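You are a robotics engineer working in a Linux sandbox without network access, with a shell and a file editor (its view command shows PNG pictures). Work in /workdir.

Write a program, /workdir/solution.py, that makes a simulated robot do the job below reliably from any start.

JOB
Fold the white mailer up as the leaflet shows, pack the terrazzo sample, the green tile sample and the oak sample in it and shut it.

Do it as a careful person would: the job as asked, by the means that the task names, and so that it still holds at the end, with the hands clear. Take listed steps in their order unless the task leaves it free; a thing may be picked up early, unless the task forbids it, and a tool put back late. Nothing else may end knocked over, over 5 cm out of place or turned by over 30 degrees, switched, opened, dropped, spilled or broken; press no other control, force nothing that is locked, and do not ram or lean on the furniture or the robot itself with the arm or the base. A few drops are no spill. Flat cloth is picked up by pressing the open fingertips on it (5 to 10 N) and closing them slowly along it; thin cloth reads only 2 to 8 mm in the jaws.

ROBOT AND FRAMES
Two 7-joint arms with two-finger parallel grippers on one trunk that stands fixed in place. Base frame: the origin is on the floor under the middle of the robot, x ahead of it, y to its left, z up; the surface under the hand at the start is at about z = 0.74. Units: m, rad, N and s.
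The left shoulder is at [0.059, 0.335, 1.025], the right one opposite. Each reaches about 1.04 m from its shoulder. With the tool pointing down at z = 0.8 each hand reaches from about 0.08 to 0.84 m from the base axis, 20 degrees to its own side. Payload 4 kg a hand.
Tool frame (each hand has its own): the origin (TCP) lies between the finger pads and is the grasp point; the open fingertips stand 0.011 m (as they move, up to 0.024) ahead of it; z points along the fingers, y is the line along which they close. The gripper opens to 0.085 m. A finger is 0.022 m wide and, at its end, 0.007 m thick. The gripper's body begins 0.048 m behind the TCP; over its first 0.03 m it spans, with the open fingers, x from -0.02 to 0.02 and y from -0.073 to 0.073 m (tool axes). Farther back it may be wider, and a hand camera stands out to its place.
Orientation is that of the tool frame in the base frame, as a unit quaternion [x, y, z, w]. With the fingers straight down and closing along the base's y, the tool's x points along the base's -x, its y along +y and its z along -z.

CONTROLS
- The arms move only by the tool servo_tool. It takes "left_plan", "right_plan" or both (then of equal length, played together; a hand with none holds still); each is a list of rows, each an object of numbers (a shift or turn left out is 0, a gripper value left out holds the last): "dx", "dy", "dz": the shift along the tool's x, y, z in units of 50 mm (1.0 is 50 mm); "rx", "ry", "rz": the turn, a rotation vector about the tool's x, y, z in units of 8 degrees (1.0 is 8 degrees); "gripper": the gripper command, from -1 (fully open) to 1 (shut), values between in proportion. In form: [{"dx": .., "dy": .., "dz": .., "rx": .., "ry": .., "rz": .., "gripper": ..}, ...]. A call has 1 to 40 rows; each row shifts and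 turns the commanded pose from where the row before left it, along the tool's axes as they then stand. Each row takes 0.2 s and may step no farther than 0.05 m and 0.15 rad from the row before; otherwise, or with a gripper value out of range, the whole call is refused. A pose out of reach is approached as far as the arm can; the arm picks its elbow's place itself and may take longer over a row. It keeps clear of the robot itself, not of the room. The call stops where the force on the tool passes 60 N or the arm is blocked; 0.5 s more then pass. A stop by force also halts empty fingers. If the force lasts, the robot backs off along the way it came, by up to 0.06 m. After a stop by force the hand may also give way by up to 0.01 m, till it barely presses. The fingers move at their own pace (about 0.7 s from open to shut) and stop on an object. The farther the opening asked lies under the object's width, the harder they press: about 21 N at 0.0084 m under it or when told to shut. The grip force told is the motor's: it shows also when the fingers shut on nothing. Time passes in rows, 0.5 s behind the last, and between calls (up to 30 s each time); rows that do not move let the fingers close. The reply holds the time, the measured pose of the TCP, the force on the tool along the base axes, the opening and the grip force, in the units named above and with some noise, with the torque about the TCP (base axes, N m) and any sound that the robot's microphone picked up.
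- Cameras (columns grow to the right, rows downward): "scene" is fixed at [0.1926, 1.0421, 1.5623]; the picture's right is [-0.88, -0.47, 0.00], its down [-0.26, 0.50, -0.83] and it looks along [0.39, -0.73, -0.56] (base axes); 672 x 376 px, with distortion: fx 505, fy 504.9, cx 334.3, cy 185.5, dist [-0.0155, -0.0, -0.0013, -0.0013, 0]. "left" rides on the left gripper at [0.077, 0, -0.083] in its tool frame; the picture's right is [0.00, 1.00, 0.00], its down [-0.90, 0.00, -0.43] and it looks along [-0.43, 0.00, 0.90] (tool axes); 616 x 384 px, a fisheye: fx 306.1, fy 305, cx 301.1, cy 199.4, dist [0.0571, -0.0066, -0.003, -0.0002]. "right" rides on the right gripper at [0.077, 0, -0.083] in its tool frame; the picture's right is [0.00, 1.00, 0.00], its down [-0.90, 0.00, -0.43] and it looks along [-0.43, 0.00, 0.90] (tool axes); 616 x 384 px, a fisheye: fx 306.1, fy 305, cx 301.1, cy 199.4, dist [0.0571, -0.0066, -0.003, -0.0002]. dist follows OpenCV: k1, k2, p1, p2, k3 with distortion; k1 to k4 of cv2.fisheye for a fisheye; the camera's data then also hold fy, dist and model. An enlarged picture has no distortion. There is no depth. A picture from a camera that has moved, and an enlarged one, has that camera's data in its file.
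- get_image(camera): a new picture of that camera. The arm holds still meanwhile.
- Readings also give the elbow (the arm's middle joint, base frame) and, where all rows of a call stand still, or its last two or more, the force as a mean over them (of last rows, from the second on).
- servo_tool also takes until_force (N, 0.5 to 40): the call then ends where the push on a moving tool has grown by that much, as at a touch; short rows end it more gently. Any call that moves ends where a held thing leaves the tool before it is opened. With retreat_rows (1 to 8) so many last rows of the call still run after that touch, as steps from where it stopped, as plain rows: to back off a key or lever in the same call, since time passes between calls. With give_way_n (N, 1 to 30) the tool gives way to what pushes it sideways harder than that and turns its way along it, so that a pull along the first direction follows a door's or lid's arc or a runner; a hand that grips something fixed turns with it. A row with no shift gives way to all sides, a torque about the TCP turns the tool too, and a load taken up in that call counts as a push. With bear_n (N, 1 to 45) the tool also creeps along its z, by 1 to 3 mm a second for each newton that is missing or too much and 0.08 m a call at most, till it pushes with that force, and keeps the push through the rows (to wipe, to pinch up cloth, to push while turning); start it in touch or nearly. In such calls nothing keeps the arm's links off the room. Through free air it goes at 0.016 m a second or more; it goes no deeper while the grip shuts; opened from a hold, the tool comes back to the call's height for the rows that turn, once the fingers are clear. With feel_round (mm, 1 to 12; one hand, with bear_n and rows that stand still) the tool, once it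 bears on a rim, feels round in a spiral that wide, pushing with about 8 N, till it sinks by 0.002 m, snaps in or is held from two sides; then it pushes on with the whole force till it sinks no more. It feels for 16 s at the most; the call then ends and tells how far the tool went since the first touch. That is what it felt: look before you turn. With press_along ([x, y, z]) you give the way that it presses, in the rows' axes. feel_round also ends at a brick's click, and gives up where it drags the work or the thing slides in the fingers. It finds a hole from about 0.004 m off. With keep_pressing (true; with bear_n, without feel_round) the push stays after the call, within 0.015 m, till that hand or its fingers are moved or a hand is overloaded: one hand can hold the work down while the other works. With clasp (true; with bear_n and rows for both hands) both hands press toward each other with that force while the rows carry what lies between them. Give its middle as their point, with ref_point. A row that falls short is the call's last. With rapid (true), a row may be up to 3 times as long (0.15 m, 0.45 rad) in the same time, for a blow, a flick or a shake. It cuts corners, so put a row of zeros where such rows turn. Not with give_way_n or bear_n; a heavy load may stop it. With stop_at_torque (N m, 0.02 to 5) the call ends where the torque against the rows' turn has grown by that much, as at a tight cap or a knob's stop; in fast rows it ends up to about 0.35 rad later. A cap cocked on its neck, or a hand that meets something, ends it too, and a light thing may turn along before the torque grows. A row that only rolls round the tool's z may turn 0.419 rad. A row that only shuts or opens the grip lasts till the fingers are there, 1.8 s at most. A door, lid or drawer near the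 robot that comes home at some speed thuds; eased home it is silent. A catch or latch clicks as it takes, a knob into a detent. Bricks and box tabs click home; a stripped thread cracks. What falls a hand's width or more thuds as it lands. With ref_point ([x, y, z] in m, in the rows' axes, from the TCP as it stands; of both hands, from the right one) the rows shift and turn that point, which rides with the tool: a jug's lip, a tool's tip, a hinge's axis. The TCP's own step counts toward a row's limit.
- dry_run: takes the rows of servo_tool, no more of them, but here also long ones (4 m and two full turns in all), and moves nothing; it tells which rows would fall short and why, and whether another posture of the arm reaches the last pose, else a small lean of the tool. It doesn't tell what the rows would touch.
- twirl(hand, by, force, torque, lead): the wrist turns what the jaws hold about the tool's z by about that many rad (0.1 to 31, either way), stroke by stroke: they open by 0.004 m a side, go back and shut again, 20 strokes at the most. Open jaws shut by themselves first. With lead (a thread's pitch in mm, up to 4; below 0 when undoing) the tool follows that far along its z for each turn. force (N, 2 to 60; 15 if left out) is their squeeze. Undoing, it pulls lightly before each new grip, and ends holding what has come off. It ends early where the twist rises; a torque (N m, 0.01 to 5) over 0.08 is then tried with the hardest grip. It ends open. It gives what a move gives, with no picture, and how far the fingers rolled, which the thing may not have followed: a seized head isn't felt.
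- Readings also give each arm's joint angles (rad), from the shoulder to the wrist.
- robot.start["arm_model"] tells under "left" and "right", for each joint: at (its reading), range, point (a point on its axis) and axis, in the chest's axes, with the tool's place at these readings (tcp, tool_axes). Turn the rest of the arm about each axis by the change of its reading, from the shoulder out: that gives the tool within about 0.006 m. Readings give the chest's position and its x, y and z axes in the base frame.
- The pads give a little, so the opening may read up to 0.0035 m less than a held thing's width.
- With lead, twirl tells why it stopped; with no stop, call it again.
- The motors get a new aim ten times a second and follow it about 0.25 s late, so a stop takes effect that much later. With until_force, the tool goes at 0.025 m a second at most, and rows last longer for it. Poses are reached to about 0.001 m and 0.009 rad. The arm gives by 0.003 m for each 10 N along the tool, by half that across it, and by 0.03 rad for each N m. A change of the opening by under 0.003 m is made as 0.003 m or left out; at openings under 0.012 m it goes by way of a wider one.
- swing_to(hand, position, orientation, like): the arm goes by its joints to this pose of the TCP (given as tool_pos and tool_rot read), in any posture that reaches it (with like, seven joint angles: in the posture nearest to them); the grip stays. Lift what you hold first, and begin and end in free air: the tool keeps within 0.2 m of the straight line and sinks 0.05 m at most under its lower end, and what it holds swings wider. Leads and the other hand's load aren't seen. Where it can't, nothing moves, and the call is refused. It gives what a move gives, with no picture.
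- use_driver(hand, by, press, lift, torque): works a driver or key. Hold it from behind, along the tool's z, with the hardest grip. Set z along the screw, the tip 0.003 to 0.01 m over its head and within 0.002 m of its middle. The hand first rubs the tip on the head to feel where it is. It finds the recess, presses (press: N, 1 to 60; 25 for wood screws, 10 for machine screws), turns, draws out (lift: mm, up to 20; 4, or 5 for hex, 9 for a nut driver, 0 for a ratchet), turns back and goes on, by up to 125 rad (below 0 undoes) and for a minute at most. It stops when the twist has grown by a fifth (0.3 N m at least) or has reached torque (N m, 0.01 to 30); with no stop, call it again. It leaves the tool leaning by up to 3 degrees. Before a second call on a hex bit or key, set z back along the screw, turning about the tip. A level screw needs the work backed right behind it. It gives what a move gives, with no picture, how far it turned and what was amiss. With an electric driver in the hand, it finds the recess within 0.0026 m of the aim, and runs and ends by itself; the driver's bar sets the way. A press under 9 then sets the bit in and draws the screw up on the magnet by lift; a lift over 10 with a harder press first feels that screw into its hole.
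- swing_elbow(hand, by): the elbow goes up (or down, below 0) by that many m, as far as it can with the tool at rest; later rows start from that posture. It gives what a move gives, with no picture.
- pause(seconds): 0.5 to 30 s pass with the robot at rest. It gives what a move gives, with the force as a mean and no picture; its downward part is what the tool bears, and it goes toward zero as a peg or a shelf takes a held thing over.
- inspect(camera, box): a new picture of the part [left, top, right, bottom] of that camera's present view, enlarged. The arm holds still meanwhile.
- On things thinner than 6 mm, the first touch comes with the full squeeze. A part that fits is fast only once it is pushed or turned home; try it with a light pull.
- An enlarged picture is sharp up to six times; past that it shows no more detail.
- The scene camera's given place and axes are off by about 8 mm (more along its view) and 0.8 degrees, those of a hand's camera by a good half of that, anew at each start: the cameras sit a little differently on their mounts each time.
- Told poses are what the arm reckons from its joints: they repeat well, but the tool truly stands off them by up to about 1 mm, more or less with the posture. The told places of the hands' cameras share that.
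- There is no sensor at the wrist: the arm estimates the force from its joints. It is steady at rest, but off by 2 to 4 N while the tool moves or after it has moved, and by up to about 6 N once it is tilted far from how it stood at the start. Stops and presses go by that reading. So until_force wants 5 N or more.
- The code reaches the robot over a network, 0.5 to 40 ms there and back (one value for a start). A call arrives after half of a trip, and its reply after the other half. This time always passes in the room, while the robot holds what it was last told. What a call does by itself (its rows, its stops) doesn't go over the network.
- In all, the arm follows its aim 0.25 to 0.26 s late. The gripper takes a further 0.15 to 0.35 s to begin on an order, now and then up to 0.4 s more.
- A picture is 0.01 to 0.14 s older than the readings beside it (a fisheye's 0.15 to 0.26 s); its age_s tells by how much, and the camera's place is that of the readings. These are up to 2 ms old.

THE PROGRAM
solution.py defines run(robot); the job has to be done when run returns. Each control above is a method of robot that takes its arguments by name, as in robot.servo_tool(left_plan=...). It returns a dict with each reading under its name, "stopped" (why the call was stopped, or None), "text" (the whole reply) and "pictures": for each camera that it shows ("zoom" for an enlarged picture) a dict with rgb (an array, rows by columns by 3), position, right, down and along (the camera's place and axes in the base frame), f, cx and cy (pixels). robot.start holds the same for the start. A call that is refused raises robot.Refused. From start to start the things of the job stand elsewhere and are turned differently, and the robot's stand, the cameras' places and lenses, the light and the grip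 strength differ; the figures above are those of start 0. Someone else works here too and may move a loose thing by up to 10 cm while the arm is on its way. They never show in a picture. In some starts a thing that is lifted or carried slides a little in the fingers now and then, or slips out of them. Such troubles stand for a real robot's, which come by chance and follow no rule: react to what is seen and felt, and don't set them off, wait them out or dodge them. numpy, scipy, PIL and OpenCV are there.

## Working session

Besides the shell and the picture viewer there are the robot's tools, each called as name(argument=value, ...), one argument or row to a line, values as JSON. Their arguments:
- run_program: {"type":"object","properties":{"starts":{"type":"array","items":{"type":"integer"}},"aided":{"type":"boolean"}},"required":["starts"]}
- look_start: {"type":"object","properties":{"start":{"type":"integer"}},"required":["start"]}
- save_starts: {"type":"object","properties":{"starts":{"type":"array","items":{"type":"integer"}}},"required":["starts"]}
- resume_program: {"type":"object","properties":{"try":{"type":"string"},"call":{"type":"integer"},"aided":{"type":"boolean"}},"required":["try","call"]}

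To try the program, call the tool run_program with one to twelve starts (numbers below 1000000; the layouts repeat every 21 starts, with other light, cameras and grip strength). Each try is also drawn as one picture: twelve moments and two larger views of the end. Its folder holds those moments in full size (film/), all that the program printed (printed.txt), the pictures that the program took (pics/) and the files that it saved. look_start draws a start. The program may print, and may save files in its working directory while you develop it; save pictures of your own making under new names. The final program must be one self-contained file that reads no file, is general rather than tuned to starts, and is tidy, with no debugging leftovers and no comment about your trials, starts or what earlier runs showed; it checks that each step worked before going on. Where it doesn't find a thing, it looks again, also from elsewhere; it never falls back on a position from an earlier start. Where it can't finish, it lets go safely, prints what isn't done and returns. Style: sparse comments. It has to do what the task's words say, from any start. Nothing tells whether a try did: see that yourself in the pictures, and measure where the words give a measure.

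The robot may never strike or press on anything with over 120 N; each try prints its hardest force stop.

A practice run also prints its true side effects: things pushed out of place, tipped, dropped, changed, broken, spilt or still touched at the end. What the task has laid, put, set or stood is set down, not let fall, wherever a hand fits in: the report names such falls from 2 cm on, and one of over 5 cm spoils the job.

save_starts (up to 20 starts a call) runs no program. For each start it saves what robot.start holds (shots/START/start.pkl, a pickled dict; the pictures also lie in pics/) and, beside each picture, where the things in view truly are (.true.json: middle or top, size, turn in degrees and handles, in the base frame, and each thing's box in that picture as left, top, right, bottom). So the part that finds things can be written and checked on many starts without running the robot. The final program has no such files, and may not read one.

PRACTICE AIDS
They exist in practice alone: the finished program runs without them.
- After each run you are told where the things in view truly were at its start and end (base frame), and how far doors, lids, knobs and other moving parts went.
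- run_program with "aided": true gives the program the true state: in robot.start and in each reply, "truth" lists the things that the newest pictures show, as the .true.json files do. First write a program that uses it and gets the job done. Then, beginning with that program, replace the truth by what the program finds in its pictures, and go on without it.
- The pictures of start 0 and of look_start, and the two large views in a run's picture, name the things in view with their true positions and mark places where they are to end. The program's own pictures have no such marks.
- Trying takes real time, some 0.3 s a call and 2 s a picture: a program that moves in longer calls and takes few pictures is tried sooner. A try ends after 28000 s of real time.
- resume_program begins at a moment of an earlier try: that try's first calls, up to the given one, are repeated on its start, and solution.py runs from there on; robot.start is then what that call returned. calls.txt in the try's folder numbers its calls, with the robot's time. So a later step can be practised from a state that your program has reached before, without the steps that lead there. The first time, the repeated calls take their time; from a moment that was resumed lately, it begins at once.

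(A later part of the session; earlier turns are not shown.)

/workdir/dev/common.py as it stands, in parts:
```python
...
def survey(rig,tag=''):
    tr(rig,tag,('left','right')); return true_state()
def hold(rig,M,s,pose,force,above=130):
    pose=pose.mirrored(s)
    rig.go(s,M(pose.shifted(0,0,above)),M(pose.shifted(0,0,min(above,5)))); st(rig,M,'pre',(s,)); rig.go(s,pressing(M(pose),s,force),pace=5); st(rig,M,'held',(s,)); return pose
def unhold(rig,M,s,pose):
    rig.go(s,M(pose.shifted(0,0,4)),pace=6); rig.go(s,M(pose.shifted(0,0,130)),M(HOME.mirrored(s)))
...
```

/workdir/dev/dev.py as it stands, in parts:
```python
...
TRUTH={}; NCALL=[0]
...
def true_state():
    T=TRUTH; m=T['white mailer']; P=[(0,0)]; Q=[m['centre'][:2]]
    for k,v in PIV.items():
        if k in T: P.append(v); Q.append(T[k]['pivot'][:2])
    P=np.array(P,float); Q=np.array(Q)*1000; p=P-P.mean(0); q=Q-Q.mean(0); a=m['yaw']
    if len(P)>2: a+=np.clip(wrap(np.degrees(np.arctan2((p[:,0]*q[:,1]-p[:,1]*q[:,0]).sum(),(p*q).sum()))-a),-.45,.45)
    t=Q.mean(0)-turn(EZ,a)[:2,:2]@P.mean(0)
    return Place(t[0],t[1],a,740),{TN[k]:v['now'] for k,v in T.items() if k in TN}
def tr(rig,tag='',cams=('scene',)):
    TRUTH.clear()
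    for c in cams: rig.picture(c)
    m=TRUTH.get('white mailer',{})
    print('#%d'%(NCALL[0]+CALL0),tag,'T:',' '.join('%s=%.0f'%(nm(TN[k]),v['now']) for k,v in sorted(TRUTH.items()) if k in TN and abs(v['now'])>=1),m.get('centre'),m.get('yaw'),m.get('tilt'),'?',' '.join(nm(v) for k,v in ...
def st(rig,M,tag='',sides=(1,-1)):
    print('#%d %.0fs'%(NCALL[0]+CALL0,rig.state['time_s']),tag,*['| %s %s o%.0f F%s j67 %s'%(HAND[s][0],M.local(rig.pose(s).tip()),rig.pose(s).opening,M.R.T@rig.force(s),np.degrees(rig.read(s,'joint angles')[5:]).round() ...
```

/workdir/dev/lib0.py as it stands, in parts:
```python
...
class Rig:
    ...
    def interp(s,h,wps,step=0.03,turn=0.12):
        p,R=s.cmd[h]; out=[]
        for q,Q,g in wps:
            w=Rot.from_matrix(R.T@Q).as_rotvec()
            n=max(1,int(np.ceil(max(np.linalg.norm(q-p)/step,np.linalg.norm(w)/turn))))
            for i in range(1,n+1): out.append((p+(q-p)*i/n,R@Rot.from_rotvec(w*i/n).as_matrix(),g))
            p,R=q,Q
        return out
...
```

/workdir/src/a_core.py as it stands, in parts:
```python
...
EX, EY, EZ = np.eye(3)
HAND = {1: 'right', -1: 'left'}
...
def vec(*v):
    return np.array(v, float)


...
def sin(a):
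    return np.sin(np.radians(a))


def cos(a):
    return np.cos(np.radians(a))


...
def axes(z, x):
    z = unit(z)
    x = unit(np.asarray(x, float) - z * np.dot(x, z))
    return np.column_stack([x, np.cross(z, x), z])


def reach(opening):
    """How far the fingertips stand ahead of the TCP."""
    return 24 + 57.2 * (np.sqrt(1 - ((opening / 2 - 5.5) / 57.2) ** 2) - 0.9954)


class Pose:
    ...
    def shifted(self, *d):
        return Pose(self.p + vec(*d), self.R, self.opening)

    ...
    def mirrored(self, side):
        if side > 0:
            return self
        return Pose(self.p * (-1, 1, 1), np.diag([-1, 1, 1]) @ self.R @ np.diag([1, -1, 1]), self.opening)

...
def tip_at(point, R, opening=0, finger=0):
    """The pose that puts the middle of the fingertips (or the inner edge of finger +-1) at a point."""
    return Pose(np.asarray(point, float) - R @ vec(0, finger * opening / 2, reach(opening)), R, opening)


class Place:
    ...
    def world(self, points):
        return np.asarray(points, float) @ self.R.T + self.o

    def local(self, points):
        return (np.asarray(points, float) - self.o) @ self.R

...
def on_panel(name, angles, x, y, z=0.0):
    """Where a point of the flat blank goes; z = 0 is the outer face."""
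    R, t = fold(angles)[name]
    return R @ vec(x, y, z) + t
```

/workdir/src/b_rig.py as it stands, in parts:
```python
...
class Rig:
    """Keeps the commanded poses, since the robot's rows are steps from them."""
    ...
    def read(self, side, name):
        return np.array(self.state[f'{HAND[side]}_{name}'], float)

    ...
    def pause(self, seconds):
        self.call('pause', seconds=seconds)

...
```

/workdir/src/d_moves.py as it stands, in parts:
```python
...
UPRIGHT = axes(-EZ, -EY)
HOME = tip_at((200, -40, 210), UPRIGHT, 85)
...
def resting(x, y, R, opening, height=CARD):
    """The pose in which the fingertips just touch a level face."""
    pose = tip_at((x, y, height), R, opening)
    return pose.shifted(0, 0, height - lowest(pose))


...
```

```bash
cd /workdir; dev/l
```

```text
#24  T: front=85 feL=-10 feR=-10 [0.508, -0.001, 0.742] -86.0 0 ? back lid tuck wingR wingL
#25 60s pre | l [-20.6 -22.7  10. ] o0 F[-0.  -0.4  0.3] j67 [38 98]
#26 62s held | l [-21.5 -23.3   4.3] o0 F[-4.4 -6.4 38.6] j67 [36 96]
#28 72s down | r [ 92.2 171.    5.5] o85 F[ 0.7 -0.4  1.7] j67 [  78 -121]
#29 73s preload | r [ 91.  166.8   5.2] o86 F[ 1.2  9.6 -1.4] j67 [  75 -121]
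#30 76s a=36 aim [ 90.3 134.4  93.3] | r [ 91.4 136.8  94.6] o86 F[1.1 8.2 0.3] j67 [  78 -122] | l [-21.2 -23.4   4.3] o0 F[-4.2 -6.6 38.8] j67 [36 97]
#32  T: back=26 front=85 feL=-10 lid=14 feR=-10 wingR=6 [0.508, -0.001, 0.741] -86.0 0 ? outerR topR innerR wingL innerL
#33 82s a=108 aim [ 90.6 -33.8 150.6] | r [ 93.3 -34.9 152.7] o86 F[ 2.9 -0.3  5.5] j67 [  63 -126] | l [-21.2 -23.4   4.3] o0 F[-4.2 -6.3 38.6] j67 [36 96]
#35  T: back=101 front=85 feL=-10 lid=11 feR=-10 wingR=6 [0.508, -0.001, 0.741] -86.0 0 ? beR outerR topR innerR innerL
#39 rel T: back=39 front=85 feL=-10 feR=-10 [0.508, -0.001, 0.741] -86.0 0 ? outerR topR innerR wingL innerL
#41 91s pre | l [-201.7    0.3    7.4] o0 F[0.1 0.7 2.8] j67 [ 34 134]
#42 93s held | l [-201.6    0.1    2.7] o0 F[-1.7 -4.4 46.2] j67 [ 32 133]
#44 glided T: back=39 feL=-10 [0.508, -0.001, 0.742] -86.0 0 ? front feR outerR topR innerR
#46 96s a=70 aim [ 98.3  62.3 137.4] | r [ 97.9  61.8 138.2] o85 F[-1.4  1.3 -1.1] j67 [ 71 -97] | l [-201.6    0.2    2.7] o0 F[-1.6 -4.4 46.4] j67 [ 32 133]
#48  T: back=70 feL=-10 lid=1 [0.508, -0.001, 0.742] -86.0 0 ? front feR outerR topR innerR
#49 98s a=100 aim [103.  -14.  150.3] | r [103.1 -14.4 150.4] o85 F[-1.5  3.3 -0.5] j67 [ 63 -96] | l [-201.6    0.2    2.7] o0 F[-1.8 -4.6 46.8] j67 [ 32 133]
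#51  T: feL=-10 lid=4 feR=-10 wingR=4 [0.508, -0.001, 0.742] -86.0 0 ? front back outerR topR innerR
#52 101s a=130 aim [103.  -82.9 120.3] | r [103.7 -83.2 120. ] o85 F[-1.   2.2 -1. ] j67 [ 52 -95] | l [-201.6    0.2    2.7] o0 F[-1.6 -4.5 46.4] j67 [ 32 133]
#54  T: front=85 feL=-10 lid=5 feR=-10 wingR=5 [0.508, -0.001, 0.742] -86.0 0 ? back beR outerR topR innerR
#55 102s a=150 aim [ 103.  -116.5   82.3] | r [ 103.5 -114.5   83.4] o85 F[-0.3  5.2  3. ] j67 [ 42 -92] | l [-201.6    0.2    2.7] o0 F[-1.6 -4.4 46.5] j67 [ 32 133]
#57  T: front=84 beL=-3 feL=-10 lid=18 feR=-10 wingR=12 [0.508, -0.001, 0.742] -86.0 0 ? back beR outerR topR innerR
#65  T: beL=-1 feL=-10 beR=-1 feR=-10 wingR=2 [0.507, -0.001, 0.741] -86.0 0 ? front back lid outerR outerL
```

```bash
cd /workdir
python3 - <<'E'
s=open('dev/dev.py').read()
s=s.replace("    m=TRUTH.get('white mailer',{})\n","""    m=TRUTH.get('white mailer',{})
    if m and m['tilt']<3:
        M=true_state()[0]
        for w,sg in (('front',-1),('back',1)):
            P=[M.local(1000*vec(*TRUTH[h+' %s ear'%w]['pivot'])) for h in HAND.values() if h+' %s ear'%w in TRUTH]
            if w+' wall' not in TRUTH and P:
                p=np.mean(P,0); TRUTH[w+' wall']={'now':np.degrees(np.arctan2(p[2]-1.5,sg*p[1]-51.6)),'pivot':M.world((0,sg*51.6,0))/1000}
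""")
open('dev/dev.py','w').write(s)
E
cat > dev/x3.py <<'E'
def ears(rig,M,s,H=None):
    if H is None: H=hold(rig,M,-s,resting(200,0,axes((-.2,0,-1),(0,-1,0)),0),40)
    R=axes((-sin(62),0,-cos(62)),EZ); cam=(HAND[s],HAND[-s]); Z=17
    def go(*P,**k): rig.go(s,*[M(p.mirrored(s)) for p in P],**k)
    def at(end,a):
        r=28; d=np.interp(a,[0,45,90],[13,9,6])
        return tip_at((90+r*cos(a)+d*sin(a),end*(54-r*sin(a)+d*cos(a)),Z),R)
    for end in (-1,1):
        go(at(end,0).shifted(50,end*22,40 if end<0 else 0),at(end,0).shifted(0,end*22,0))
        go(*[at(end,a) for a in range(0,106,15)],pace=8); st(rig,M,'ear',(s,)); tr(rig,'',cam)
        go(tip_at((150,end*25,Z),R)); tr(rig,'rest',cam)
    go(tip_at((150,0,Z),R,50),tip_at((150,0,Z),R,50),tip_at((97,0,Z),R,50),pace=10); tr(rig,'97',cam)
    go(tip_at((97,0,Z),R,30)); go(tip_at((42,0,Z),R,30),pace=8); st(rig,M,'in',(s,)); tr(rig,'in',cam)
    rig.pause(8)
    go(tip_at((110,0,Z),R,30),pace=10); go(tip_at((160,0,Z+30),R,30),HOME); tr(rig,'out',cam)
    unhold(rig,M,-s,H)
def run(robot):
    rig=Rig(robot); M,_=survey(rig)
    ears(rig,M,1); M,_=survey(rig)
    ears(rig,M,-1); M,_=survey(rig)
E
dev/b x3.py 65
```

```text
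(no output)
```

resume_program(
  try="runs/016_start8",
  call=65,
  aided=true,
)

```text
start 8: the program ran to its end; ended at 214 s after 66 calls; force stops 0; side effects: none; picture: runs/017_start8/film.png
truly, at the start (base frame, m): white mailer middle [0.545, 0.001, 0.741], turned -82.0 degrees; terrazzo sample middle [0.824, -0.17, 0.748], turned 51.0 degrees; white mailer inside top [0.549, 0.001, 0.743], turned -82.0 degrees; green tile sample middle [0.622, -0.301, 0.748], turned 170.0 degrees; oak sample middle [0.793, 0.312, 0.748], turned 171.0 degrees; white mailer right inner wall middle [0.575, -0.2, 0.741], turned to -0.0 degrees (shut 90.0, open 0.0); white mailer right wall top middle [0.569, -0.163, 0.741], turned to -0.0 degrees (shut 90.0, open 0.0); white mailer right front ear middle [0.478, -0.123, 0.741], turned to -0.0 degrees (shut 90.0, open 0.0); white mailer right outer wall middle [0.564, -0.126, 0.741], turned to -0.0 degrees (shut 90.0, open 0.0); white mailer left front ear middle [0.445, 0.1, 0.741], turned to -0.0 degrees (shut 90.0, open 0.0); white mailer left inner wall middle [0.516, 0.201, 0.741], turned to -0.0 degrees (shut 90.0, open 0.0); white mailer left wall top middle [0.521, 0.165, 0.741], turned to -0.0 degrees (shut 90.0, open 0.0); white mailer left outer wall middle [0.526, 0.127, 0.741], turned to -0.0 degrees (shut 90.0, open 0.0); white mailer right back ear middle [0.645, -0.098, 0.741], turned to 0.0 degrees (shut 90.0, open 0.0); white mailer front wall middle [0.46, -0.012, 0.741], turned to -0.0 degrees (shut 90.0, open 0.0); white mailer left back ear middle [0.612, 0.124, 0.741], turned to 0.0 degrees (shut 90.0, open 0.0)
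truly, at the end (base frame, m): white mailer middle [0.505, -0.001, 0.741], turned -87.0 degrees; terrazzo sample middle [0.824, -0.17, 0.748], turned 51.0 degrees; white mailer inside top [0.509, -0.001, 0.743], turned -87.0 degrees; green tile sample middle [0.622, -0.301, 0.748], turned 170.0 degrees; oak sample middle [0.793, 0.312, 0.748], turned 171.0 degrees; white mailer left lid wing middle [0.579, 0.111, 0.856], turned to 0.0 degrees (shut 90.0, open 0.0); white mailer right lid wing middle [0.591, -0.104, 0.856], turned to 1.4 degrees (shut 90.0, open 0.0); white mailer left front ear middle [0.464, 0.086, 0.778], turned to 89.3 degrees (shut 90.0, open 0.0); white mailer right front ear middle [0.475, -0.094, 0.778], turned to 88.7 degrees (shut 90.0, open 0.0); white mailer left inner wall middle [0.493, 0.201, 0.742], turned to 0.4 degrees (shut 90.0, open 0.0); white mailer right inner wall middle [0.518, -0.204, 0.741], turned to 0.3 degrees (shut 90.0, open 0.0); white mailer left wall top middle [0.495, 0.164, 0.742], turned to -0.5 degrees (shut 90.0, open 0.0); white mailer left back ear middle [0.538, 0.092, 0.779], turned to 86.5 degrees (shut 90.0, open 0.0); white mailer right wall top middle [0.515, -0.167, 0.742], turned to -0.3 degrees (shut 90.0, open 0.0); white mailer right back ear middle [0.55, -0.09, 0.779], turned to 86.5 degrees (shut 90.0, open 0.0); white mailer left outer wall middle [0.498, 0.126, 0.742], turned to 0.0 degrees (shut 90.0, open 0.0)
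truly, parts that move: white mailer right inner wall turns from 90 (shut) to 0 (open) degrees: -0 at the start, -0 to 0.8 on the way, 0.3 at the end; white mailer right wall top turns from 90 (shut) to 0 (open) degrees: -0 at the start, -0.4 to 1.2 on the way, -0.3 at the end; white mailer right front ear turns from 90 (shut) to 0 (open) degrees: -0 at the start, -9.8 to 149.9 on the way, 88.7 at the end; white mailer right outer wall turns from 90 (shut) to 0 (open) degrees: -0 at the start, -1.6 to 0.1 on the way, 0 at the end; white mailer left front ear turns from 90 (shut) to 0 (open) degrees: -0 at the start, -9.8 to 150.8 on the way, 89.3 at the end; white mailer left inner wall turns from 90 (shut) to 0 (open) degrees: -0 at the start, -0 to 0.5 on the way, 0.4 at the end; white mailer left wall top turns from 90 (shut) to 0 (open) degrees: -0 at the start, -0.5 to -0 on the way, -0.5 at the end; white mailer left outer wall turns from 90 (shut) to 0 (open) degrees: -0 at the start, -0.3 to 0.4 on the way, 0 at the end
```

```bash
cd /workdir; dev/l | cut -c1-150
```

```text
#67  T: back=80 front=83 beL=-1 feL=-10 beR=-1 feR=-10 wingR=2 [0.507, -0.001, 0.741] -86.0 0 ? lid outerR outerL
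#68 128s pre | l [-198.8   -1.2    7.3] o0 F[-0.1 -2.   1.5] j67 [ 35 133]
#69 130s held | l [-199.4   -1.6    2.6] o0 F[-2.5 -5.8 47.9] j67 [ 32 132]
#71 137s ear | r [ 89.7 -26.6  17.3] o0 F[ 2.   1.4 -2.1] j67 [ 32 100]
#73  T: back=81 front=90 beL=-1 feL=-10 beR=-1 feR=118 outerR=-2 topR=1 [0.51, -0.001, 0.742] -85.0 0 ? lid tuck wingR wingL
#76 rest T: back=81 front=84 beL=-1 feL=-10 beR=-1 feR=58 wingR=2 topR=1 [0.51, -0.001, 0.742] -85.0 0 ? lid tuck wingL
#78 144s ear | r [88.8 23.  17.8] o0 F[ 2.1  2.  -1.4] j67 [ 38 100]
#80  T: back=91 front=83 beL=-1 feL=-10 beR=113 feR=58 wingR=2 topR=1 [0.505, -0.002, 0.742] -87.0 0 ? lid tuck wingL
#83 rest T: back=81 front=83 beL=-1 feL=-10 beR=55 feR=58 wingR=2 topR=1 [0.505, -0.002, 0.742] -87.0 0 ? lid tuck wingL
#86 97 T: back=79 front=82 beL=-1 feL=-10 beR=92 feR=90 wingR=2 topR=1 [0.505, -0.002, 0.742] -87.0 0 ? lid tuck wingL
#88 151s in | r [41.  -2.6 18. ] o30 F[ 2.   0.2 -0.8] j67 [29 97]
#90 in T: back=76 front=80 beL=-1 feL=-10 beR=146 feR=150 topR=1 [0.505, -0.002, 0.742] -87.0 0 ? lid tuck wingR innerR wingL
#95 out T: back=74 front=79 beL=-1 feL=-10 feR=89 wingR=1 [0.505, -0.002, 0.742] -87.0 0 ? lid tuck beR outerR topR
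#99  T: back=74 front=79 beL=-1 feL=-10 beR=86 feR=89 wingR=1 topR=1 [0.505, -0.002, 0.741] -87.0 0 ? lid tuck outerL
#100 172s pre | r [200.3  -0.6  10.5] o0 F[-1.4 -0.6 -0.3] j67 [ 50 130]
#101 173s held | r [201.1  -2.1   2.3] o0 F[ 3.2 -3.  40.9] j67 [ 48 129]
#103 180s ear | l [-88.5 -27.9  16.7] o0 F[-5.2 -3.8  3.5] j67 [ 18 118]
#105  T: back=74 front=91 beL=-1 feL=112 beR=86 feR=89 [0.505, -0.001, 0.742] -87.0 0 ? lid tuck wingR wingL
#108 rest T: back=74 front=86 beL=-1 feL=55 beR=86 feR=89 [0.505, -0.001, 0.742] -87.0 0 ? lid tuck wingR
#110 187s ear | l [-86.8  22.2  17. ] o0 F[-4.7 -4.9  2.4] j67 [ 26 117]
#112  T: back=91 front=86 beL=111 feL=55 feR=89 [0.505, -0.001, 0.742] -87.0 0 ? lid tuck beR wingR
#115 rest T: back=81 front=86 beL=54 feL=55 beR=86 feR=89 [0.505, -0.001, 0.742] -87.0 0 ? lid tuck wingR
#118 97 T: back=79 front=85 beL=91 feL=90 beR=86 feR=89 [0.505, -0.001, 0.742] -87.0 0 ? lid tuck wingR
#120 196s in | l [-41.4  -1.9  15.9] o31 F[-4.8 -3.1  3.6] j67 [ 16 117]
#122 in T: back=76 front=79 beL=146 feL=151 beR=86 feR=89 [0.505, -0.001, 0.742] -87.0 0 ? lid tuck wingR wingL innerL
#127 out T: back=74 front=79 feL=89 beR=86 feR=89 wingR=1 [0.505, -0.001, 0.742] -87.0 0 ? lid tuck beL outerL topL
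#131  T: back=73 front=80 beL=86 feL=89 beR=86 feR=89 wingR=1 [0.505, -0.001, 0.741] -87.0 0 ? lid tuck outerR
```

```bash
cd /workdir
python3 - <<'E'
s=open('dev/x3.py').read(); open('dev/common.py','a').write(s[:s.index('def run')])
E
cat > dev/x4.py <<'E'
def side1(rig,M,s):
    H=hold(rig,M,-s,resting(25,-8,axes((-.05,.05,-1),(0,-1,0)),0),25); cam=(HAND[s],'scene')
    def go(*P,**k): rig.go(s,*[M(p.mirrored(s)) for p in P],**k)
    def at(a,out=0):
        bend=np.interp(a,[0,10,30,90],[0,6,12,14]); lean=np.interp(a,[0,6,40],[6,6,25])
        R=axes((-sin(lean),0,-cos(lean)),-EY); f=int(np.sign(R[0,1]))
        return tip_at(on_panel(('inner',1),{('outer',1):a,('top',1):bend,('inner',1):bend},236.5+out,-24),R,60,f)
    go(at(0,8).shifted(0,0,60),at(0,8).shifted(0,0,6)); go(at(0,8),pace=3); st(rig,M,'down',(s,))
    go(at(0,-2),pace=3); st(rig,M,'preload',(s,)); a0=0
    for a in (12,45,92):
        go(*[at(b,-2) for b in np.linspace(a0,a,9)[1:]],pace=10); a0=a; st(rig,M,'a%d'%a,(s,)); tr(rig,'',cam)
    go(*[at(b,0) for b in range(80,30,-10)],at(35,15),at(35,15).shifted(20,0,90),HOME)
    unhold(rig,M,-s,H)
def side2(rig,M,s):
    H=hold(rig,M,-s,resting(200,0,axes((-.2,0,-1),(0,-1,0)),0),30); cam=(HAND[s],'scene')
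    def go(*P,**k): rig.go(s,*[M(p.mirrored(s)) for p in P],**k)
    f=-int(np.sign(UPRIGHT[0,1]))
    def at(x,z,w=85): return tip_at((x,-3,z),UPRIGHT,w,f)
    go(at(235,190),at(235,80))
    go(*[at(93+13+120*cos(a),120*sin(a)) for a in range(40,91,10)],pace=15); st(rig,M,'up',(s,)); tr(rig,'',cam)
    go(*[at(90-52*sin(a)+np.interp(a,[0,60,90],[13,7,3]),72+50*cos(a)) for a in range(15,91,15)],pace=10); st(rig,M,'level',(s,)); tr(rig,'',cam)
    go(at(42,55),at(47,35),pace=6); st(rig,M,'down',(s,)); tr(rig,'',cam)
    P=tip_at((90,-3,35),UPRIGHT,85)
    for w in (60,40,25,15,0):
        go(tip_at((90,-3,32),UPRIGHT,w),pace=5); go(rig.aim[s] and tip_at((90,-3,32),UPRIGHT,w)); st(rig,M,'w%d grip %s'%(w,rig.read(s,'grip_force')),(s,)); tr(rig,'',cam)
    rig.pause(3)
    go(tip_at((90,-3,32),UPRIGHT,30)); go(tip_at((90,-3,32),UPRIGHT,60)); tr(rig,'open',cam)
    go(tip_at((90,-3,150),UPRIGHT,60),HOME)
    unhold(rig,M,-s,H)
def run(robot):
    rig=Rig(robot); M,_=survey(rig)
    side1(rig,M,1); M,_=survey(rig)
    side2(rig,M,1); M,_=survey(rig)
E
dev/b x4.py 131
```

```text
(no output)
```

resume_program(
  try="runs/017_start8",
  call=131,
  aided=true,
)

```text
start 8: the program ran to its end; ended at 277 s after 63 calls; force stops 0; side effects: none; picture: runs/018_start8/film.png
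truly, at the start (base frame, m): white mailer middle [0.545, 0.001, 0.741], turned -82.0 degrees; terrazzo sample middle [0.824, -0.17, 0.748], turned 51.0 degrees; white mailer inside top [0.549, 0.001, 0.743], turned -82.0 degrees; green tile sample middle [0.622, -0.301, 0.748], turned 170.0 degrees; oak sample middle [0.793, 0.312, 0.748], turned 171.0 degrees; white mailer right inner wall middle [0.575, -0.2, 0.741], turned to -0.0 degrees (shut 90.0, open 0.0); white mailer right wall top middle [0.569, -0.163, 0.741], turned to -0.0 degrees (shut 90.0, open 0.0); white mailer right front ear middle [0.478, -0.123, 0.741], turned to -0.0 degrees (shut 90.0, open 0.0); white mailer right outer wall middle [0.564, -0.126, 0.741], turned to -0.0 degrees (shut 90.0, open 0.0); white mailer left front ear middle [0.445, 0.1, 0.741], turned to -0.0 degrees (shut 90.0, open 0.0); white mailer left inner wall middle [0.516, 0.201, 0.741], turned to -0.0 degrees (shut 90.0, open 0.0); white mailer left wall top middle [0.521, 0.165, 0.741], turned to -0.0 degrees (shut 90.0, open 0.0); white mailer left outer wall middle [0.526, 0.127, 0.741], turned to -0.0 degrees (shut 90.0, open 0.0); white mailer right back ear middle [0.645, -0.098, 0.741], turned to 0.0 degrees (shut 90.0, open 0.0); white mailer front wall middle [0.46, -0.012, 0.741], turned to -0.0 degrees (shut 90.0, open 0.0); white mailer left back ear middle [0.612, 0.124, 0.741], turned to 0.0 degrees (shut 90.0, open 0.0)
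truly, at the end (base frame, m): white mailer middle [0.506, -0.002, 0.741], turned -87.0 degrees; terrazzo sample middle [0.824, -0.17, 0.748], turned 51.0 degrees; white mailer inside top [0.51, -0.001, 0.743], turned -87.0 degrees; green tile sample middle [0.622, -0.301, 0.748], turned 170.0 degrees; oak sample middle [0.793, 0.312, 0.748], turned 171.0 degrees; white mailer right lid wing middle [0.591, -0.104, 0.856], turned to 1.4 degrees (shut 90.0, open 0.0); white mailer left lid wing middle [0.579, 0.11, 0.856], turned to 0.0 degrees (shut 90.0, open 0.0); white mailer right front ear middle [0.475, -0.094, 0.778], turned to 88.7 degrees (shut 90.0, open 0.0); white mailer left front ear middle [0.464, 0.086, 0.778], turned to 89.3 degrees (shut 90.0, open 0.0); white mailer right inner wall middle [0.518, -0.204, 0.742], turned to -0.1 degrees (shut 90.0, open 0.0); white mailer right back ear middle [0.55, -0.09, 0.779], turned to 86.5 degrees (shut 90.0, open 0.0); white mailer left inner wall middle [0.493, 0.201, 0.742], turned to 0.4 degrees (shut 90.0, open 0.0); white mailer right wall top middle [0.516, -0.167, 0.742], turned to -0.2 degrees (shut 90.0, open 0.0); white mailer left back ear middle [0.539, 0.092, 0.779], turned to 86.5 degrees (shut 90.0, open 0.0); white mailer left wall top middle [0.495, 0.164, 0.742], turned to -0.4 degrees (shut 90.0, open 0.0); white mailer right outer wall middle [0.513, -0.129, 0.742], turned to 0.1 degrees (shut 90.0, open 0.0)
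truly, parts that move: white mailer right inner wall turns from 90 (shut) to 0 (open) degrees: -0 at the start, -0.1 to 0.8 on the way, -0.1 at the end; white mailer right wall top turns from 90 (shut) to 0 (open) degrees: -0 at the start, -0.4 to 1.2 on the way, -0.2 at the end; white mailer right front ear turns from 90 (shut) to 0 (open) degrees: -0 at the start, -9.7 to 149.9 on the way, 88.7 at the end; white mailer right outer wall turns from 90 (shut) to 0 (open) degrees: -0 at the start, -1.6 to 0.1 on the way, 0.1 at the end; white mailer left front ear turns from 90 (shut) to 0 (open) degrees: -0 at the start, -9.8 to 150.8 on the way, 89.3 at the end; white mailer left inner wall turns from 90 (shut) to 0 (open) degrees: -0 at the start, -0 to 0.5 on the way, 0.4 at the end; white mailer left wall top turns from 90 (shut) to 0 (open) degrees: -0 at the start, -0.5 to -0 on the way, -0.4 at the end; white mailer left outer wall turns from 90 (shut) to 0 (open) degrees: -0 at the start, -0 to 0.4 on the way, 0 at the end
```

```bash
cd /workdir; dev/l | cut -c1-170
```

```text
#133  T: back=73 front=80 beL=86 feL=89 beR=86 feR=89 wingR=1 [0.505, -0.001, 0.741] -87.0 0 ? lid tuck outerR
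#134 217s pre | l [-24.6  -7.8   8.2] o0 F[ 2.  -1.5  1.7] j67 [ 46 109]
#135 218s held | l [-25.2  -8.7   3. ] o0 F[-0.3 -2.5 27.1] j67 [ 45 109]
#137 222s down | r [215.3 -24.5   4.1] o60 F[-1.3  0.9 -0.6] j67 [ 49 123]
#138 223s preload | r [207.  -23.9   3.7] o61 F[2.3 0.6 0.1] j67 [ 49 122]
#139 226s a12 | r [197.5 -24.2  49.7] o60 F[ 0.4 -0.9 -1.4] j67 [ 52 126]
#141  T: back=74 front=79 beL=86 feL=89 lid=4 beR=86 feR=89 [0.505, -0.001, 0.741] -87.0 0 ? tuck wingR wingL topL innerL
#142 229s a45 | r [141.9 -24.4 129.5] o60 F[-0.9 -0.5 -1. ] j67 [ 52 134]
#144  T: back=74 front=79 beL=86 feL=89 lid=4 beR=86 feR=89 wingR=1 [0.505, -0.002, 0.741] -87.0 0 ? tuck outerR innerR wingL innerL
   !! call 145 servo_tool None ['right hand out of reach, approached as far as the arm can: row 16 (row 16: the arm would meet the other arm; short by 0.005 m and 0.0 rad
#145 233s a92 | r [ 36.8 -24.4 148.4] o60 F[ 4.2  0.3 -0.4] j67 [ 51 123]
#147  T: back=74 front=79 beL=86 feL=89 lid=4 beR=86 feR=89 wingR=1 [0.506, -0.002, 0.741] -87.0 0 ? outerR topR innerR wingL innerL
#152  T: back=75 front=78 beL=86 feL=89 beR=86 feR=89 wingR=1 [0.506, -0.002, 0.741] -87.0 0 ? lid tuck outerL
#153 244s pre | l [-199.8   -1.1    8.7] o0 F[2.  1.2 1.9] j67 [ 34 134]
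#154 246s held | l [-200.7   -1.8    2.8] o0 F[-1.6 -4.6 33. ] j67 [ 33 134]
#156 251s up | r [147.1  -3.1 119.1] o85 F[ 0.1  1.9 -0.1] j67 [ 69 121]
#158  T: back=74 front=79 beL=86 feL=89 beR=86 feR=89 wingR=1 [0.506, -0.002, 0.742] -87.0 0 ? lid tuck wingL
#159 254s level | r [81.7 -3.5 71.4] o85 F[-0.8  1.2 -0.3] j67 [ 66 113]
#161  T: back=74 front=79 feL=89 beR=86 feR=89 wingR=1 [0.506, -0.002, 0.742] -87.0 0 ? lid tuck innerR beL wingL
#162 256s down | r [87.7 -3.1 34.2] o85 F[-0.7 -1.1  0.2] j67 [ 62 112]
#164  T: back=74 front=79 feL=89 beR=86 feR=89 wingR=1 [0.506, -0.002, 0.742] -87.0 0 ? lid tuck innerR beL wingL
#166 258s w60 grip 0.0 | r [88.4 -3.5 31.2] o60 F[-0.5 -1.  -0.8] j67 [ 62 112]
#168  T: back=74 front=79 feL=89 beR=86 feR=89 wingR=1 [0.506, -0.002, 0.742] -87.0 0 ? lid tuck innerR beL wingL
#170 260s w40 grip 0.0 | r [88.1 -3.3 31.3] o40 F[-0.6 -0.5 -1.1] j67 [ 62 112]
#172  T: back=74 front=79 feL=89 beR=86 feR=89 wingR=1 [0.506, -0.002, 0.742] -87.0 0 ? lid tuck innerR beL wingL
#174 261s w25 grip 0.0 | r [88.6 -3.  31. ] o25 F[-0.5 -0.8 -1.2] j67 [ 63 112]
#176  T: back=74 front=79 feL=89 beR=86 feR=89 wingR=1 [0.506, -0.002, 0.742] -87.0 0 ? lid tuck innerR beL wingL
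#178 263s w15 grip 0.1 | r [87.7 -3.1 30.9] o15 F[-0.1 -0.2 -1.3] j67 [ 63 112]
#180  T: back=74 front=79 feL=89 beR=86 feR=89 wingR=1 [0.506, -0.002, 0.742] -87.0 0 ? lid tuck innerR beL wingL
#182 265s w0 grip 24.2 | r [88.6 -2.8 31.1] o3 F[ 1.  -0.6 -1.5] j67 [ 63 112]
#184  T: back=74 front=79 feL=89 beR=86 feR=92 wingR=1 [0.506, -0.002, 0.742] -87.0 0 ? lid tuck innerR beL wingL
#189 open T: back=74 front=79 feL=89 beR=86 feR=89 wingR=1 [0.506, -0.002, 0.742] -87.0 0 ? lid tuck innerR beL wingL
#194  T: back=75 front=78 beL=86 feL=89 beR=86 feR=89 wingR=1 [0.506, -0.002, 0.741] -87.0 0 ? lid tuck outerL
```

```bash
cd /workdir; python3 - <<'E'
s=open('dev/x4.py').read()
s=s.replace("lean=np.interp(a,[0,6,40],[6,6,25])","lean=np.interp(a,[0,6,40,80],[6,6,25,38])").replace("R,60,f)","R,50,f)")
s=s.replace("go(at(0,-2),pace=3); st(rig,M,'preload',(s,)); a0=0","""
    for o in (3,1,-1,-3,-5):
        go(at(0,o),pace=3); st(rig,M,'preload %d'%o,(s,))
    a0=0""")
s=s.replace("for a in (12,45,92):","for a in (4,12,45,88):").replace("at(b,-2)","at(b,-5)")
open('dev/x4.py','w').write(s)
E
dev/b x4.py 131
```

```text
(no output)
```

resume_program(
  try="runs/017_start8",
  call=131,
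  aided=true,
)

```text
start 8: the program ran to its end; ended at 280 s after 70 calls; force stops 0; side effects: none; picture: runs/019_start8/film.png
truly, at the start (base frame, m): white mailer middle [0.545, 0.001, 0.741], turned -82.0 degrees; terrazzo sample middle [0.824, -0.17, 0.748], turned 51.0 degrees; white mailer inside top [0.549, 0.001, 0.743], turned -82.0 degrees; green tile sample middle [0.622, -0.301, 0.748], turned 170.0 degrees; oak sample middle [0.793, 0.312, 0.748], turned 171.0 degrees; white mailer right inner wall middle [0.575, -0.2, 0.741], turned to -0.0 degrees (shut 90.0, open 0.0); white mailer right wall top middle [0.569, -0.163, 0.741], turned to -0.0 degrees (shut 90.0, open 0.0); white mailer right front ear middle [0.478, -0.123, 0.741], turned to -0.0 degrees (shut 90.0, open 0.0); white mailer right outer wall middle [0.564, -0.126, 0.741], turned to -0.0 degrees (shut 90.0, open 0.0); white mailer left front ear middle [0.445, 0.1, 0.741], turned to -0.0 degrees (shut 90.0, open 0.0); white mailer left inner wall middle [0.516, 0.201, 0.741], turned to -0.0 degrees (shut 90.0, open 0.0); white mailer left wall top middle [0.521, 0.165, 0.741], turned to -0.0 degrees (shut 90.0, open 0.0); white mailer left outer wall middle [0.526, 0.127, 0.741], turned to -0.0 degrees (shut 90.0, open 0.0); white mailer right back ear middle [0.645, -0.098, 0.741], turned to 0.0 degrees (shut 90.0, open 0.0); white mailer front wall middle [0.46, -0.012, 0.741], turned to -0.0 degrees (shut 90.0, open 0.0); white mailer left back ear middle [0.612, 0.124, 0.741], turned to 0.0 degrees (shut 90.0, open 0.0)
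truly, at the end (base frame, m): white mailer middle [0.506, -0.002, 0.741], turned -87.0 degrees; terrazzo sample middle [0.824, -0.17, 0.748], turned 51.0 degrees; white mailer inside top [0.51, -0.001, 0.743], turned -87.0 degrees; green tile sample middle [0.622, -0.301, 0.748], turned 170.0 degrees; oak sample middle [0.793, 0.312, 0.748], turned 171.0 degrees; white mailer left lid wing middle [0.579, 0.11, 0.856], turned to 0.0 degrees (shut 90.0, open 0.0); white mailer right lid wing middle [0.591, -0.104, 0.856], turned to 1.4 degrees (shut 90.0, open 0.0); white mailer right front ear middle [0.476, -0.094, 0.778], turned to 88.7 degrees (shut 90.0, open 0.0); white mailer left front ear middle [0.465, 0.086, 0.778], turned to 89.3 degrees (shut 90.0, open 0.0); white mailer right inner wall middle [0.518, -0.204, 0.743], turned to 0.4 degrees (shut 90.0, open 0.0); white mailer left inner wall middle [0.493, 0.201, 0.742], turned to 0.4 degrees (shut 90.0, open 0.0); white mailer right wall top middle [0.516, -0.167, 0.742], turned to 0.1 degrees (shut 90.0, open 0.0); white mailer right back ear middle [0.55, -0.09, 0.779], turned to 86.5 degrees (shut 90.0, open 0.0); white mailer left back ear middle [0.539, 0.092, 0.779], turned to 86.5 degrees (shut 90.0, open 0.0); white mailer left wall top middle [0.496, 0.164, 0.742], turned to -0.4 degrees (shut 90.0, open 0.0); white mailer right outer wall middle [0.513, -0.129, 0.742], turned to 0.6 degrees (shut 90.0, open 0.0)
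truly, parts that move: white mailer right inner wall turns from 90 (shut) to 0 (open) degrees: -0 at the start, -0 to 11.1 on the way, 0.4 at the end; white mailer right wall top turns from 90 (shut) to 0 (open) degrees: -0 at the start, -0.3 to 11.5 on the way, 0.1 at the end; white mailer right front ear turns from 90 (shut) to 0 (open) degrees: -0 at the start, -0 to 91.3 on the way, 88.7 at the end; white mailer right outer wall turns from 90 (shut) to 0 (open) degrees: -0 at the start, -0 to 6.8 on the way, 0.6 at the end; white mailer left front ear turns from 90 (shut) to 0 (open) degrees: -0 at the start, -0 to 89.3 on the way, 89.3 at the end; white mailer left inner wall turns from 90 (shut) to 0 (open) degrees: -0 at the start, -0 to 0.4 on the way, 0.4 at the end; white mailer left wall top turns from 90 (shut) to 0 (open) degrees: -0 at the start, -0.5 to -0 on the way, -0.4 at the end; white mailer left outer wall turns from 90 (shut) to 0 (open) degrees: -0 at the start, -0 to -0 on the way, 0 at the end
```

```bash
cd /workdir; dev/l | cut -c1-170
```

```text
#133  T: back=73 front=80 beL=86 feL=89 beR=86 feR=89 wingR=1 [0.505, -0.001, 0.741] -87.0 0 ? lid tuck outerR
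#134 217s pre | l [-25.   -8.6   9. ] o0 F[ 0.4 -0.3  1.5] j67 [ 46 109]
#135 219s held | l [-24.9  -9.1   2.9] o0 F[-3.4 -3.6 24.2] j67 [ 45 109]
#137 222s down | r [219.5 -25.    3.4] o50 F[-0.7  0.1  0.1] j67 [ 49 123]
#138 223s preload 3 | r [214.9 -24.4   3.3] o50 F[ 0.2 -0.   0.3] j67 [ 49 123]
#139 224s preload 1 | r [212.6 -24.4   3.4] o50 F[ 0.5  0.3 -0.2] j67 [ 49 123]
#140 225s preload -1 | r [212.2 -24.3   3.6] o51 F[ 3.5  1.1 -0.6] j67 [ 49 122]
#141 225s preload -3 | r [212.  -24.3   3.6] o51 F[ 5.4  0.3 -0.4] j67 [ 49 122]
#142 226s preload -5 | r [211.6 -24.2   3.7] o52 F[7.1 0.5 0.2] j67 [ 49 122]
#143 228s a4 | r [209.9 -24.6  18.6] o51 F[ 3.2 -0.4 -1.3] j67 [ 51 123]
#145  T: back=74 front=79 beL=86 feL=89 lid=4 beR=86 feR=89 innerR=6 topR=6 [0.506, -0.002, 0.741] -87.0 0 ? tuck wingR wingL topL innerL
#146 230s a12 | r [202.  -24.4  48.3] o51 F[ 4.1  1.1 -0.4] j67 [ 52 127]
#148  T: back=74 front=79 beL=86 feL=89 lid=4 beR=86 feR=89 innerR=11 outerR=7 topR=12 [0.506, -0.002, 0.741] -87.0 0 ? tuck wingR wingL topL innerL
#149 234s a45 | r [145.9 -24.1 126.1] o50 F[-1.2  1.6 -1. ] j67 [ 52 134]
#151  T: back=74 front=79 beL=86 feL=89 lid=4 beR=86 feR=89 wingR=1 [0.506, -0.002, 0.741] -87.0 0 ? tuck outerR innerR wingL innerL
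#152 237s a88 | r [ 48.7 -23.9 150.2] o50 F[ 0.2  0.1 -1.3] j67 [ 43 131]
#154  T: back=74 front=79 beL=86 feL=89 lid=4 beR=86 feR=89 wingR=1 [0.506, -0.002, 0.741] -87.0 0 ? outerR topR innerR wingL innerL
#159  T: back=75 front=78 beL=86 feL=89 beR=86 feR=89 wingR=1 [0.506, -0.002, 0.741] -87.0 0 ? lid tuck outerL
#160 246s pre | l [-199.8   -0.9    9.7] o0 F[ 0.6 -0.   0.6] j67 [ 35 135]
#161 248s held | l [-200.8   -1.3    2.8] o0 F[-1.2 -4.8 32.6] j67 [ 33 134]
#163 253s up | r [148.1  -3.6 120.2] o85 F[-0.3  1.5 -0.8] j67 [ 69 121]
#165  T: back=74 front=79 beL=86 feL=89 beR=86 feR=89 wingR=1 [0.506, -0.002, 0.742] -87.0 0 ? lid tuck wingL
#166 256s level | r [83.5 -3.6 72.3] o85 F[-1.3  1.2 -0.6] j67 [ 66 113]
#168  T: back=74 front=79 feL=89 beR=86 feR=89 wingR=1 [0.506, -0.002, 0.742] -87.0 0 ? lid tuck innerR beL wingL
#169 258s down | r [89.3 -4.2 35.5] o85 F[-0.6  0.3 -0.2] j67 [ 62 112]
#171  T: back=74 front=79 feL=89 beR=86 feR=89 wingR=1 [0.506, -0.002, 0.742] -87.0 0 ? lid tuck innerR beL wingL
#173 260s w60 grip 0.0 | r [90.  -3.8 32. ] o60 F[-1.2  1.2 -0.9] j67 [ 62 112]
#175  T: back=74 front=79 feL=89 beR=86 feR=89 wingR=1 [0.506, -0.002, 0.742] -87.0 0 ? lid tuck innerR beL wingL
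#177 262s w40 grip 0.1 | r [89.6 -4.2 31.6] o40 F[-0.   1.   0.6] j67 [ 63 112]
#179  T: back=74 front=79 feL=89 beR=86 feR=89 wingR=1 [0.506, -0.002, 0.742] -87.0 0 ? lid tuck innerR beL wingL
#181 264s w25 grip 0.0 | r [89.5 -4.  31.9] o25 F[-1.3  0.4  0.7] j67 [ 63 112]
#183  T: back=74 front=79 feL=89 beR=86 feR=89 wingR=1 [0.506, -0.002, 0.742] -87.0 0 ? lid tuck innerR beL wingL
#185 266s w15 grip 0.0 | r [89.6 -4.4 31.7] o15 F[-1.3  0.5  0.5] j67 [ 63 112]
#187  T: back=74 front=79 feL=89 beR=86 feR=89 wingR=1 [0.506, -0.002, 0.742] -87.0 0 ? lid tuck innerR beL wingL
#189 267s w0 grip 23.6 | r [89.5 -3.6 31.8] o3 F[-0.5  1.6  1.4] j67 [ 63 112]
#191  T: back=74 front=79 feL=89 beR=86 feR=91 wingR=1 [0.506, -0.002, 0.742] -87.0 0 ? lid tuck innerR beL wingL
#196 open T: back=74 front=79 feL=89 beR=86 feR=89 wingR=1 [0.506, -0.002, 0.742] -87.0 0 ? lid tuck innerR beL wingL
#201  T: back=75 front=78 beL=86 feL=89 beR=86 feR=89 wingR=1 [0.506, -0.002, 0.741] -87.0 0 ? lid tuck outerL
```

```bash
cd /workdir; python3 - <<'E'
s=open('dev/x4.py').read()
i=s.index("    def at(a,out=0):"); j=s.index("def side2")
s=s[:i]+'''    def at(a,r):
        lean=np.interp(a,[0,10,45,90],[4,4,22,38])
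        R=axes((-sin(lean),0,-cos(lean)),-EY); f=int(np.sign(R[0,1]))
        return tip_at((93.3+r*cos(a),-25,r*sin(a)-.7),R,np.interp(a,[30,60],[70,40]) if 0 else 60,f)
    def arc(top): return [at(a,np.interp(a,[0,15,25,45],[137,137,136,131])) for a in [1,2,3.5,5.5]+list(range(8,top+1,3))]
    go(at(0,152).shifted(0,0,60),at(0,152).shifted(0,0,6)); go(at(0,152),at(0,137),pace=3); st(rig,M,'preload',(s,))
    go(*arc(29),pace=10); st(rig,M,'29',(s,)); tr(rig,'',cam)
    go(at(29,160),at(3,153)); tr(rig,'rest',cam)
    go(at(0,152),at(0,137),pace=3); st(rig,M,'preload',(s,))
    go(*arc(95),pace=10); st(rig,M,'95',(s,)); tr(rig,'',cam)
    rig.pause(3)
    go(*[at(a,131) for a in range(90,40,-10)],at(42,165),at(42,165).shifted(20,0,60),HOME)
    unhold(rig,M,-s,H)
'''+s[j:]
open('dev/x4.py','w').write(s)
E
dev/b x4.py 131
```

```text
(no output)
```

resume_program(
  try="runs/017_start8",
  call=131,
  aided=true,
)

```text
start 8: the program ran to its end; ended at 283 s after 64 calls; force stops 0; side effects: none; picture: runs/020_start8/film.png
truly, at the start (base frame, m): white mailer middle [0.545, 0.001, 0.741], turned -82.0 degrees; terrazzo sample middle [0.824, -0.17, 0.748], turned 51.0 degrees; white mailer inside top [0.549, 0.001, 0.743], turned -82.0 degrees; green tile sample middle [0.622, -0.301, 0.748], turned 170.0 degrees; oak sample middle [0.793, 0.312, 0.748], turned 171.0 degrees; white mailer right inner wall middle [0.575, -0.2, 0.741], turned to -0.0 degrees (shut 90.0, open 0.0); white mailer right wall top middle [0.569, -0.163, 0.741], turned to -0.0 degrees (shut 90.0, open 0.0); white mailer right front ear middle [0.478, -0.123, 0.741], turned to -0.0 degrees (shut 90.0, open 0.0); white mailer right outer wall middle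 [0.564, -0.126, 0.741], turned to -0.0 degrees (shut 90.0, open 0.0); white mailer left front ear middle [0.445, 0.1, 0.741], turned to -0.0 degrees (shut 90.0, open 0.0); white mailer left inner wall middle [0.516, 0.201, 0.741], turned to -0.0 degrees (shut 90.0, open 0.0); white mailer left wall top middle [0.521, 0.165, 0.741], turned to -0.0 degrees (shut 90.0, open 0.0); white mailer left outer wall middle [0.526, 0.127, 0.741], turned to -0.0 degrees (shut 90.0, open 0.0); white mailer right back ear middle [0.645, -0.098, 0.741], turned to 0.0 degrees (shut 90.0, open 0.0); white mailer front wall middle [0.46, -0.012, 0.741], turned to -0.0 degrees (shut 90.0, open 0.0); white mailer left back ear middle [0.612, 0.124, 0.741], turned to 0.0 degrees (shut 90.0, open 0.0)
truly, at the end (base frame, m): white mailer middle [0.506, -0.002, 0.741], turned -86.0 degrees; terrazzo sample middle [0.824, -0.17, 0.748], turned 51.0 degrees; white mailer inside top [0.51, -0.001, 0.743], turned -86.0 degrees; green tile sample middle [0.622, -0.301, 0.748], turned 170.0 degrees; oak sample middle [0.793, 0.312, 0.748], turned 171.0 degrees; white mailer right inner wall middle [0.512, -0.107, 0.815], turned to 71.6 degrees (shut 90.0, open 0.0); white mailer right wall top middle [0.514, -0.138, 0.799], turned to 34.3 degrees (shut 90.0, open 0.0); white mailer left lid wing middle [0.579, 0.11, 0.856], turned to 0.0 degrees (shut 90.0, open 0.0); white mailer right lid wing middle [0.591, -0.104, 0.856], turned to 1.4 degrees (shut 90.0, open 0.0); white mailer right front ear middle [0.476, -0.094, 0.778], turned to 88.7 degrees (shut 90.0, open 0.0); white mailer right outer wall middle [0.513, -0.116, 0.769], turned to 51.3 degrees (shut 90.0, open 0.0); white mailer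 left front ear middle [0.465, 0.086, 0.778], turned to 89.3 degrees (shut 90.0, open 0.0); white mailer left inner wall middle [0.493, 0.201, 0.742], turned to 0.3 degrees (shut 90.0, open 0.0); white mailer right back ear middle [0.55, -0.091, 0.779], turned to 84.7 degrees (shut 90.0, open 0.0); white mailer left back ear middle [0.539, 0.092, 0.779], turned to 86.5 degrees (shut 90.0, open 0.0); white mailer left wall top middle [0.496, 0.164, 0.742], turned to -0.3 degrees (shut 90.0, open 0.0)
truly, parts that move: white mailer right inner wall turns from 90 (shut) to 0 (open) degrees: -0 at the start, -1.1 to 122.1 on the way, 71.6 at the end; white mailer right wall top turns from 90 (shut) to 0 (open) degrees: -0 at the start, -0.3 to 66.2 on the way, 34.3 at the end; white mailer right front ear turns from 90 (shut) to 0 (open) degrees: -0 at the start, -0 to 105.6 on the way, 88.7 at the end; white mailer right outer wall turns from 90 (shut) to 0 (open) degrees: -0 at the start, -0 to 93.1 on the way, 51.3 at the end; white mailer left front ear turns from 90 (shut) to 0 (open) degrees: -0 at the start, -0 to 89.3 on the way, 89.3 at the end; white mailer left inner wall turns from 90 (shut) to 0 (open) degrees: -0 at the start, -0 to 1.1 on the way, 0.3 at the end; white mailer left wall top turns from 90 (shut) to 0 (open) degrees: -0 at the start, -0.5 to 0.8 on the way, -0.3 at the end; white mailer left outer wall turns from 90 (shut) to 0 (open) degrees: -0 at the start, -2.6 to 0.3 on the way, 0 at the end
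```

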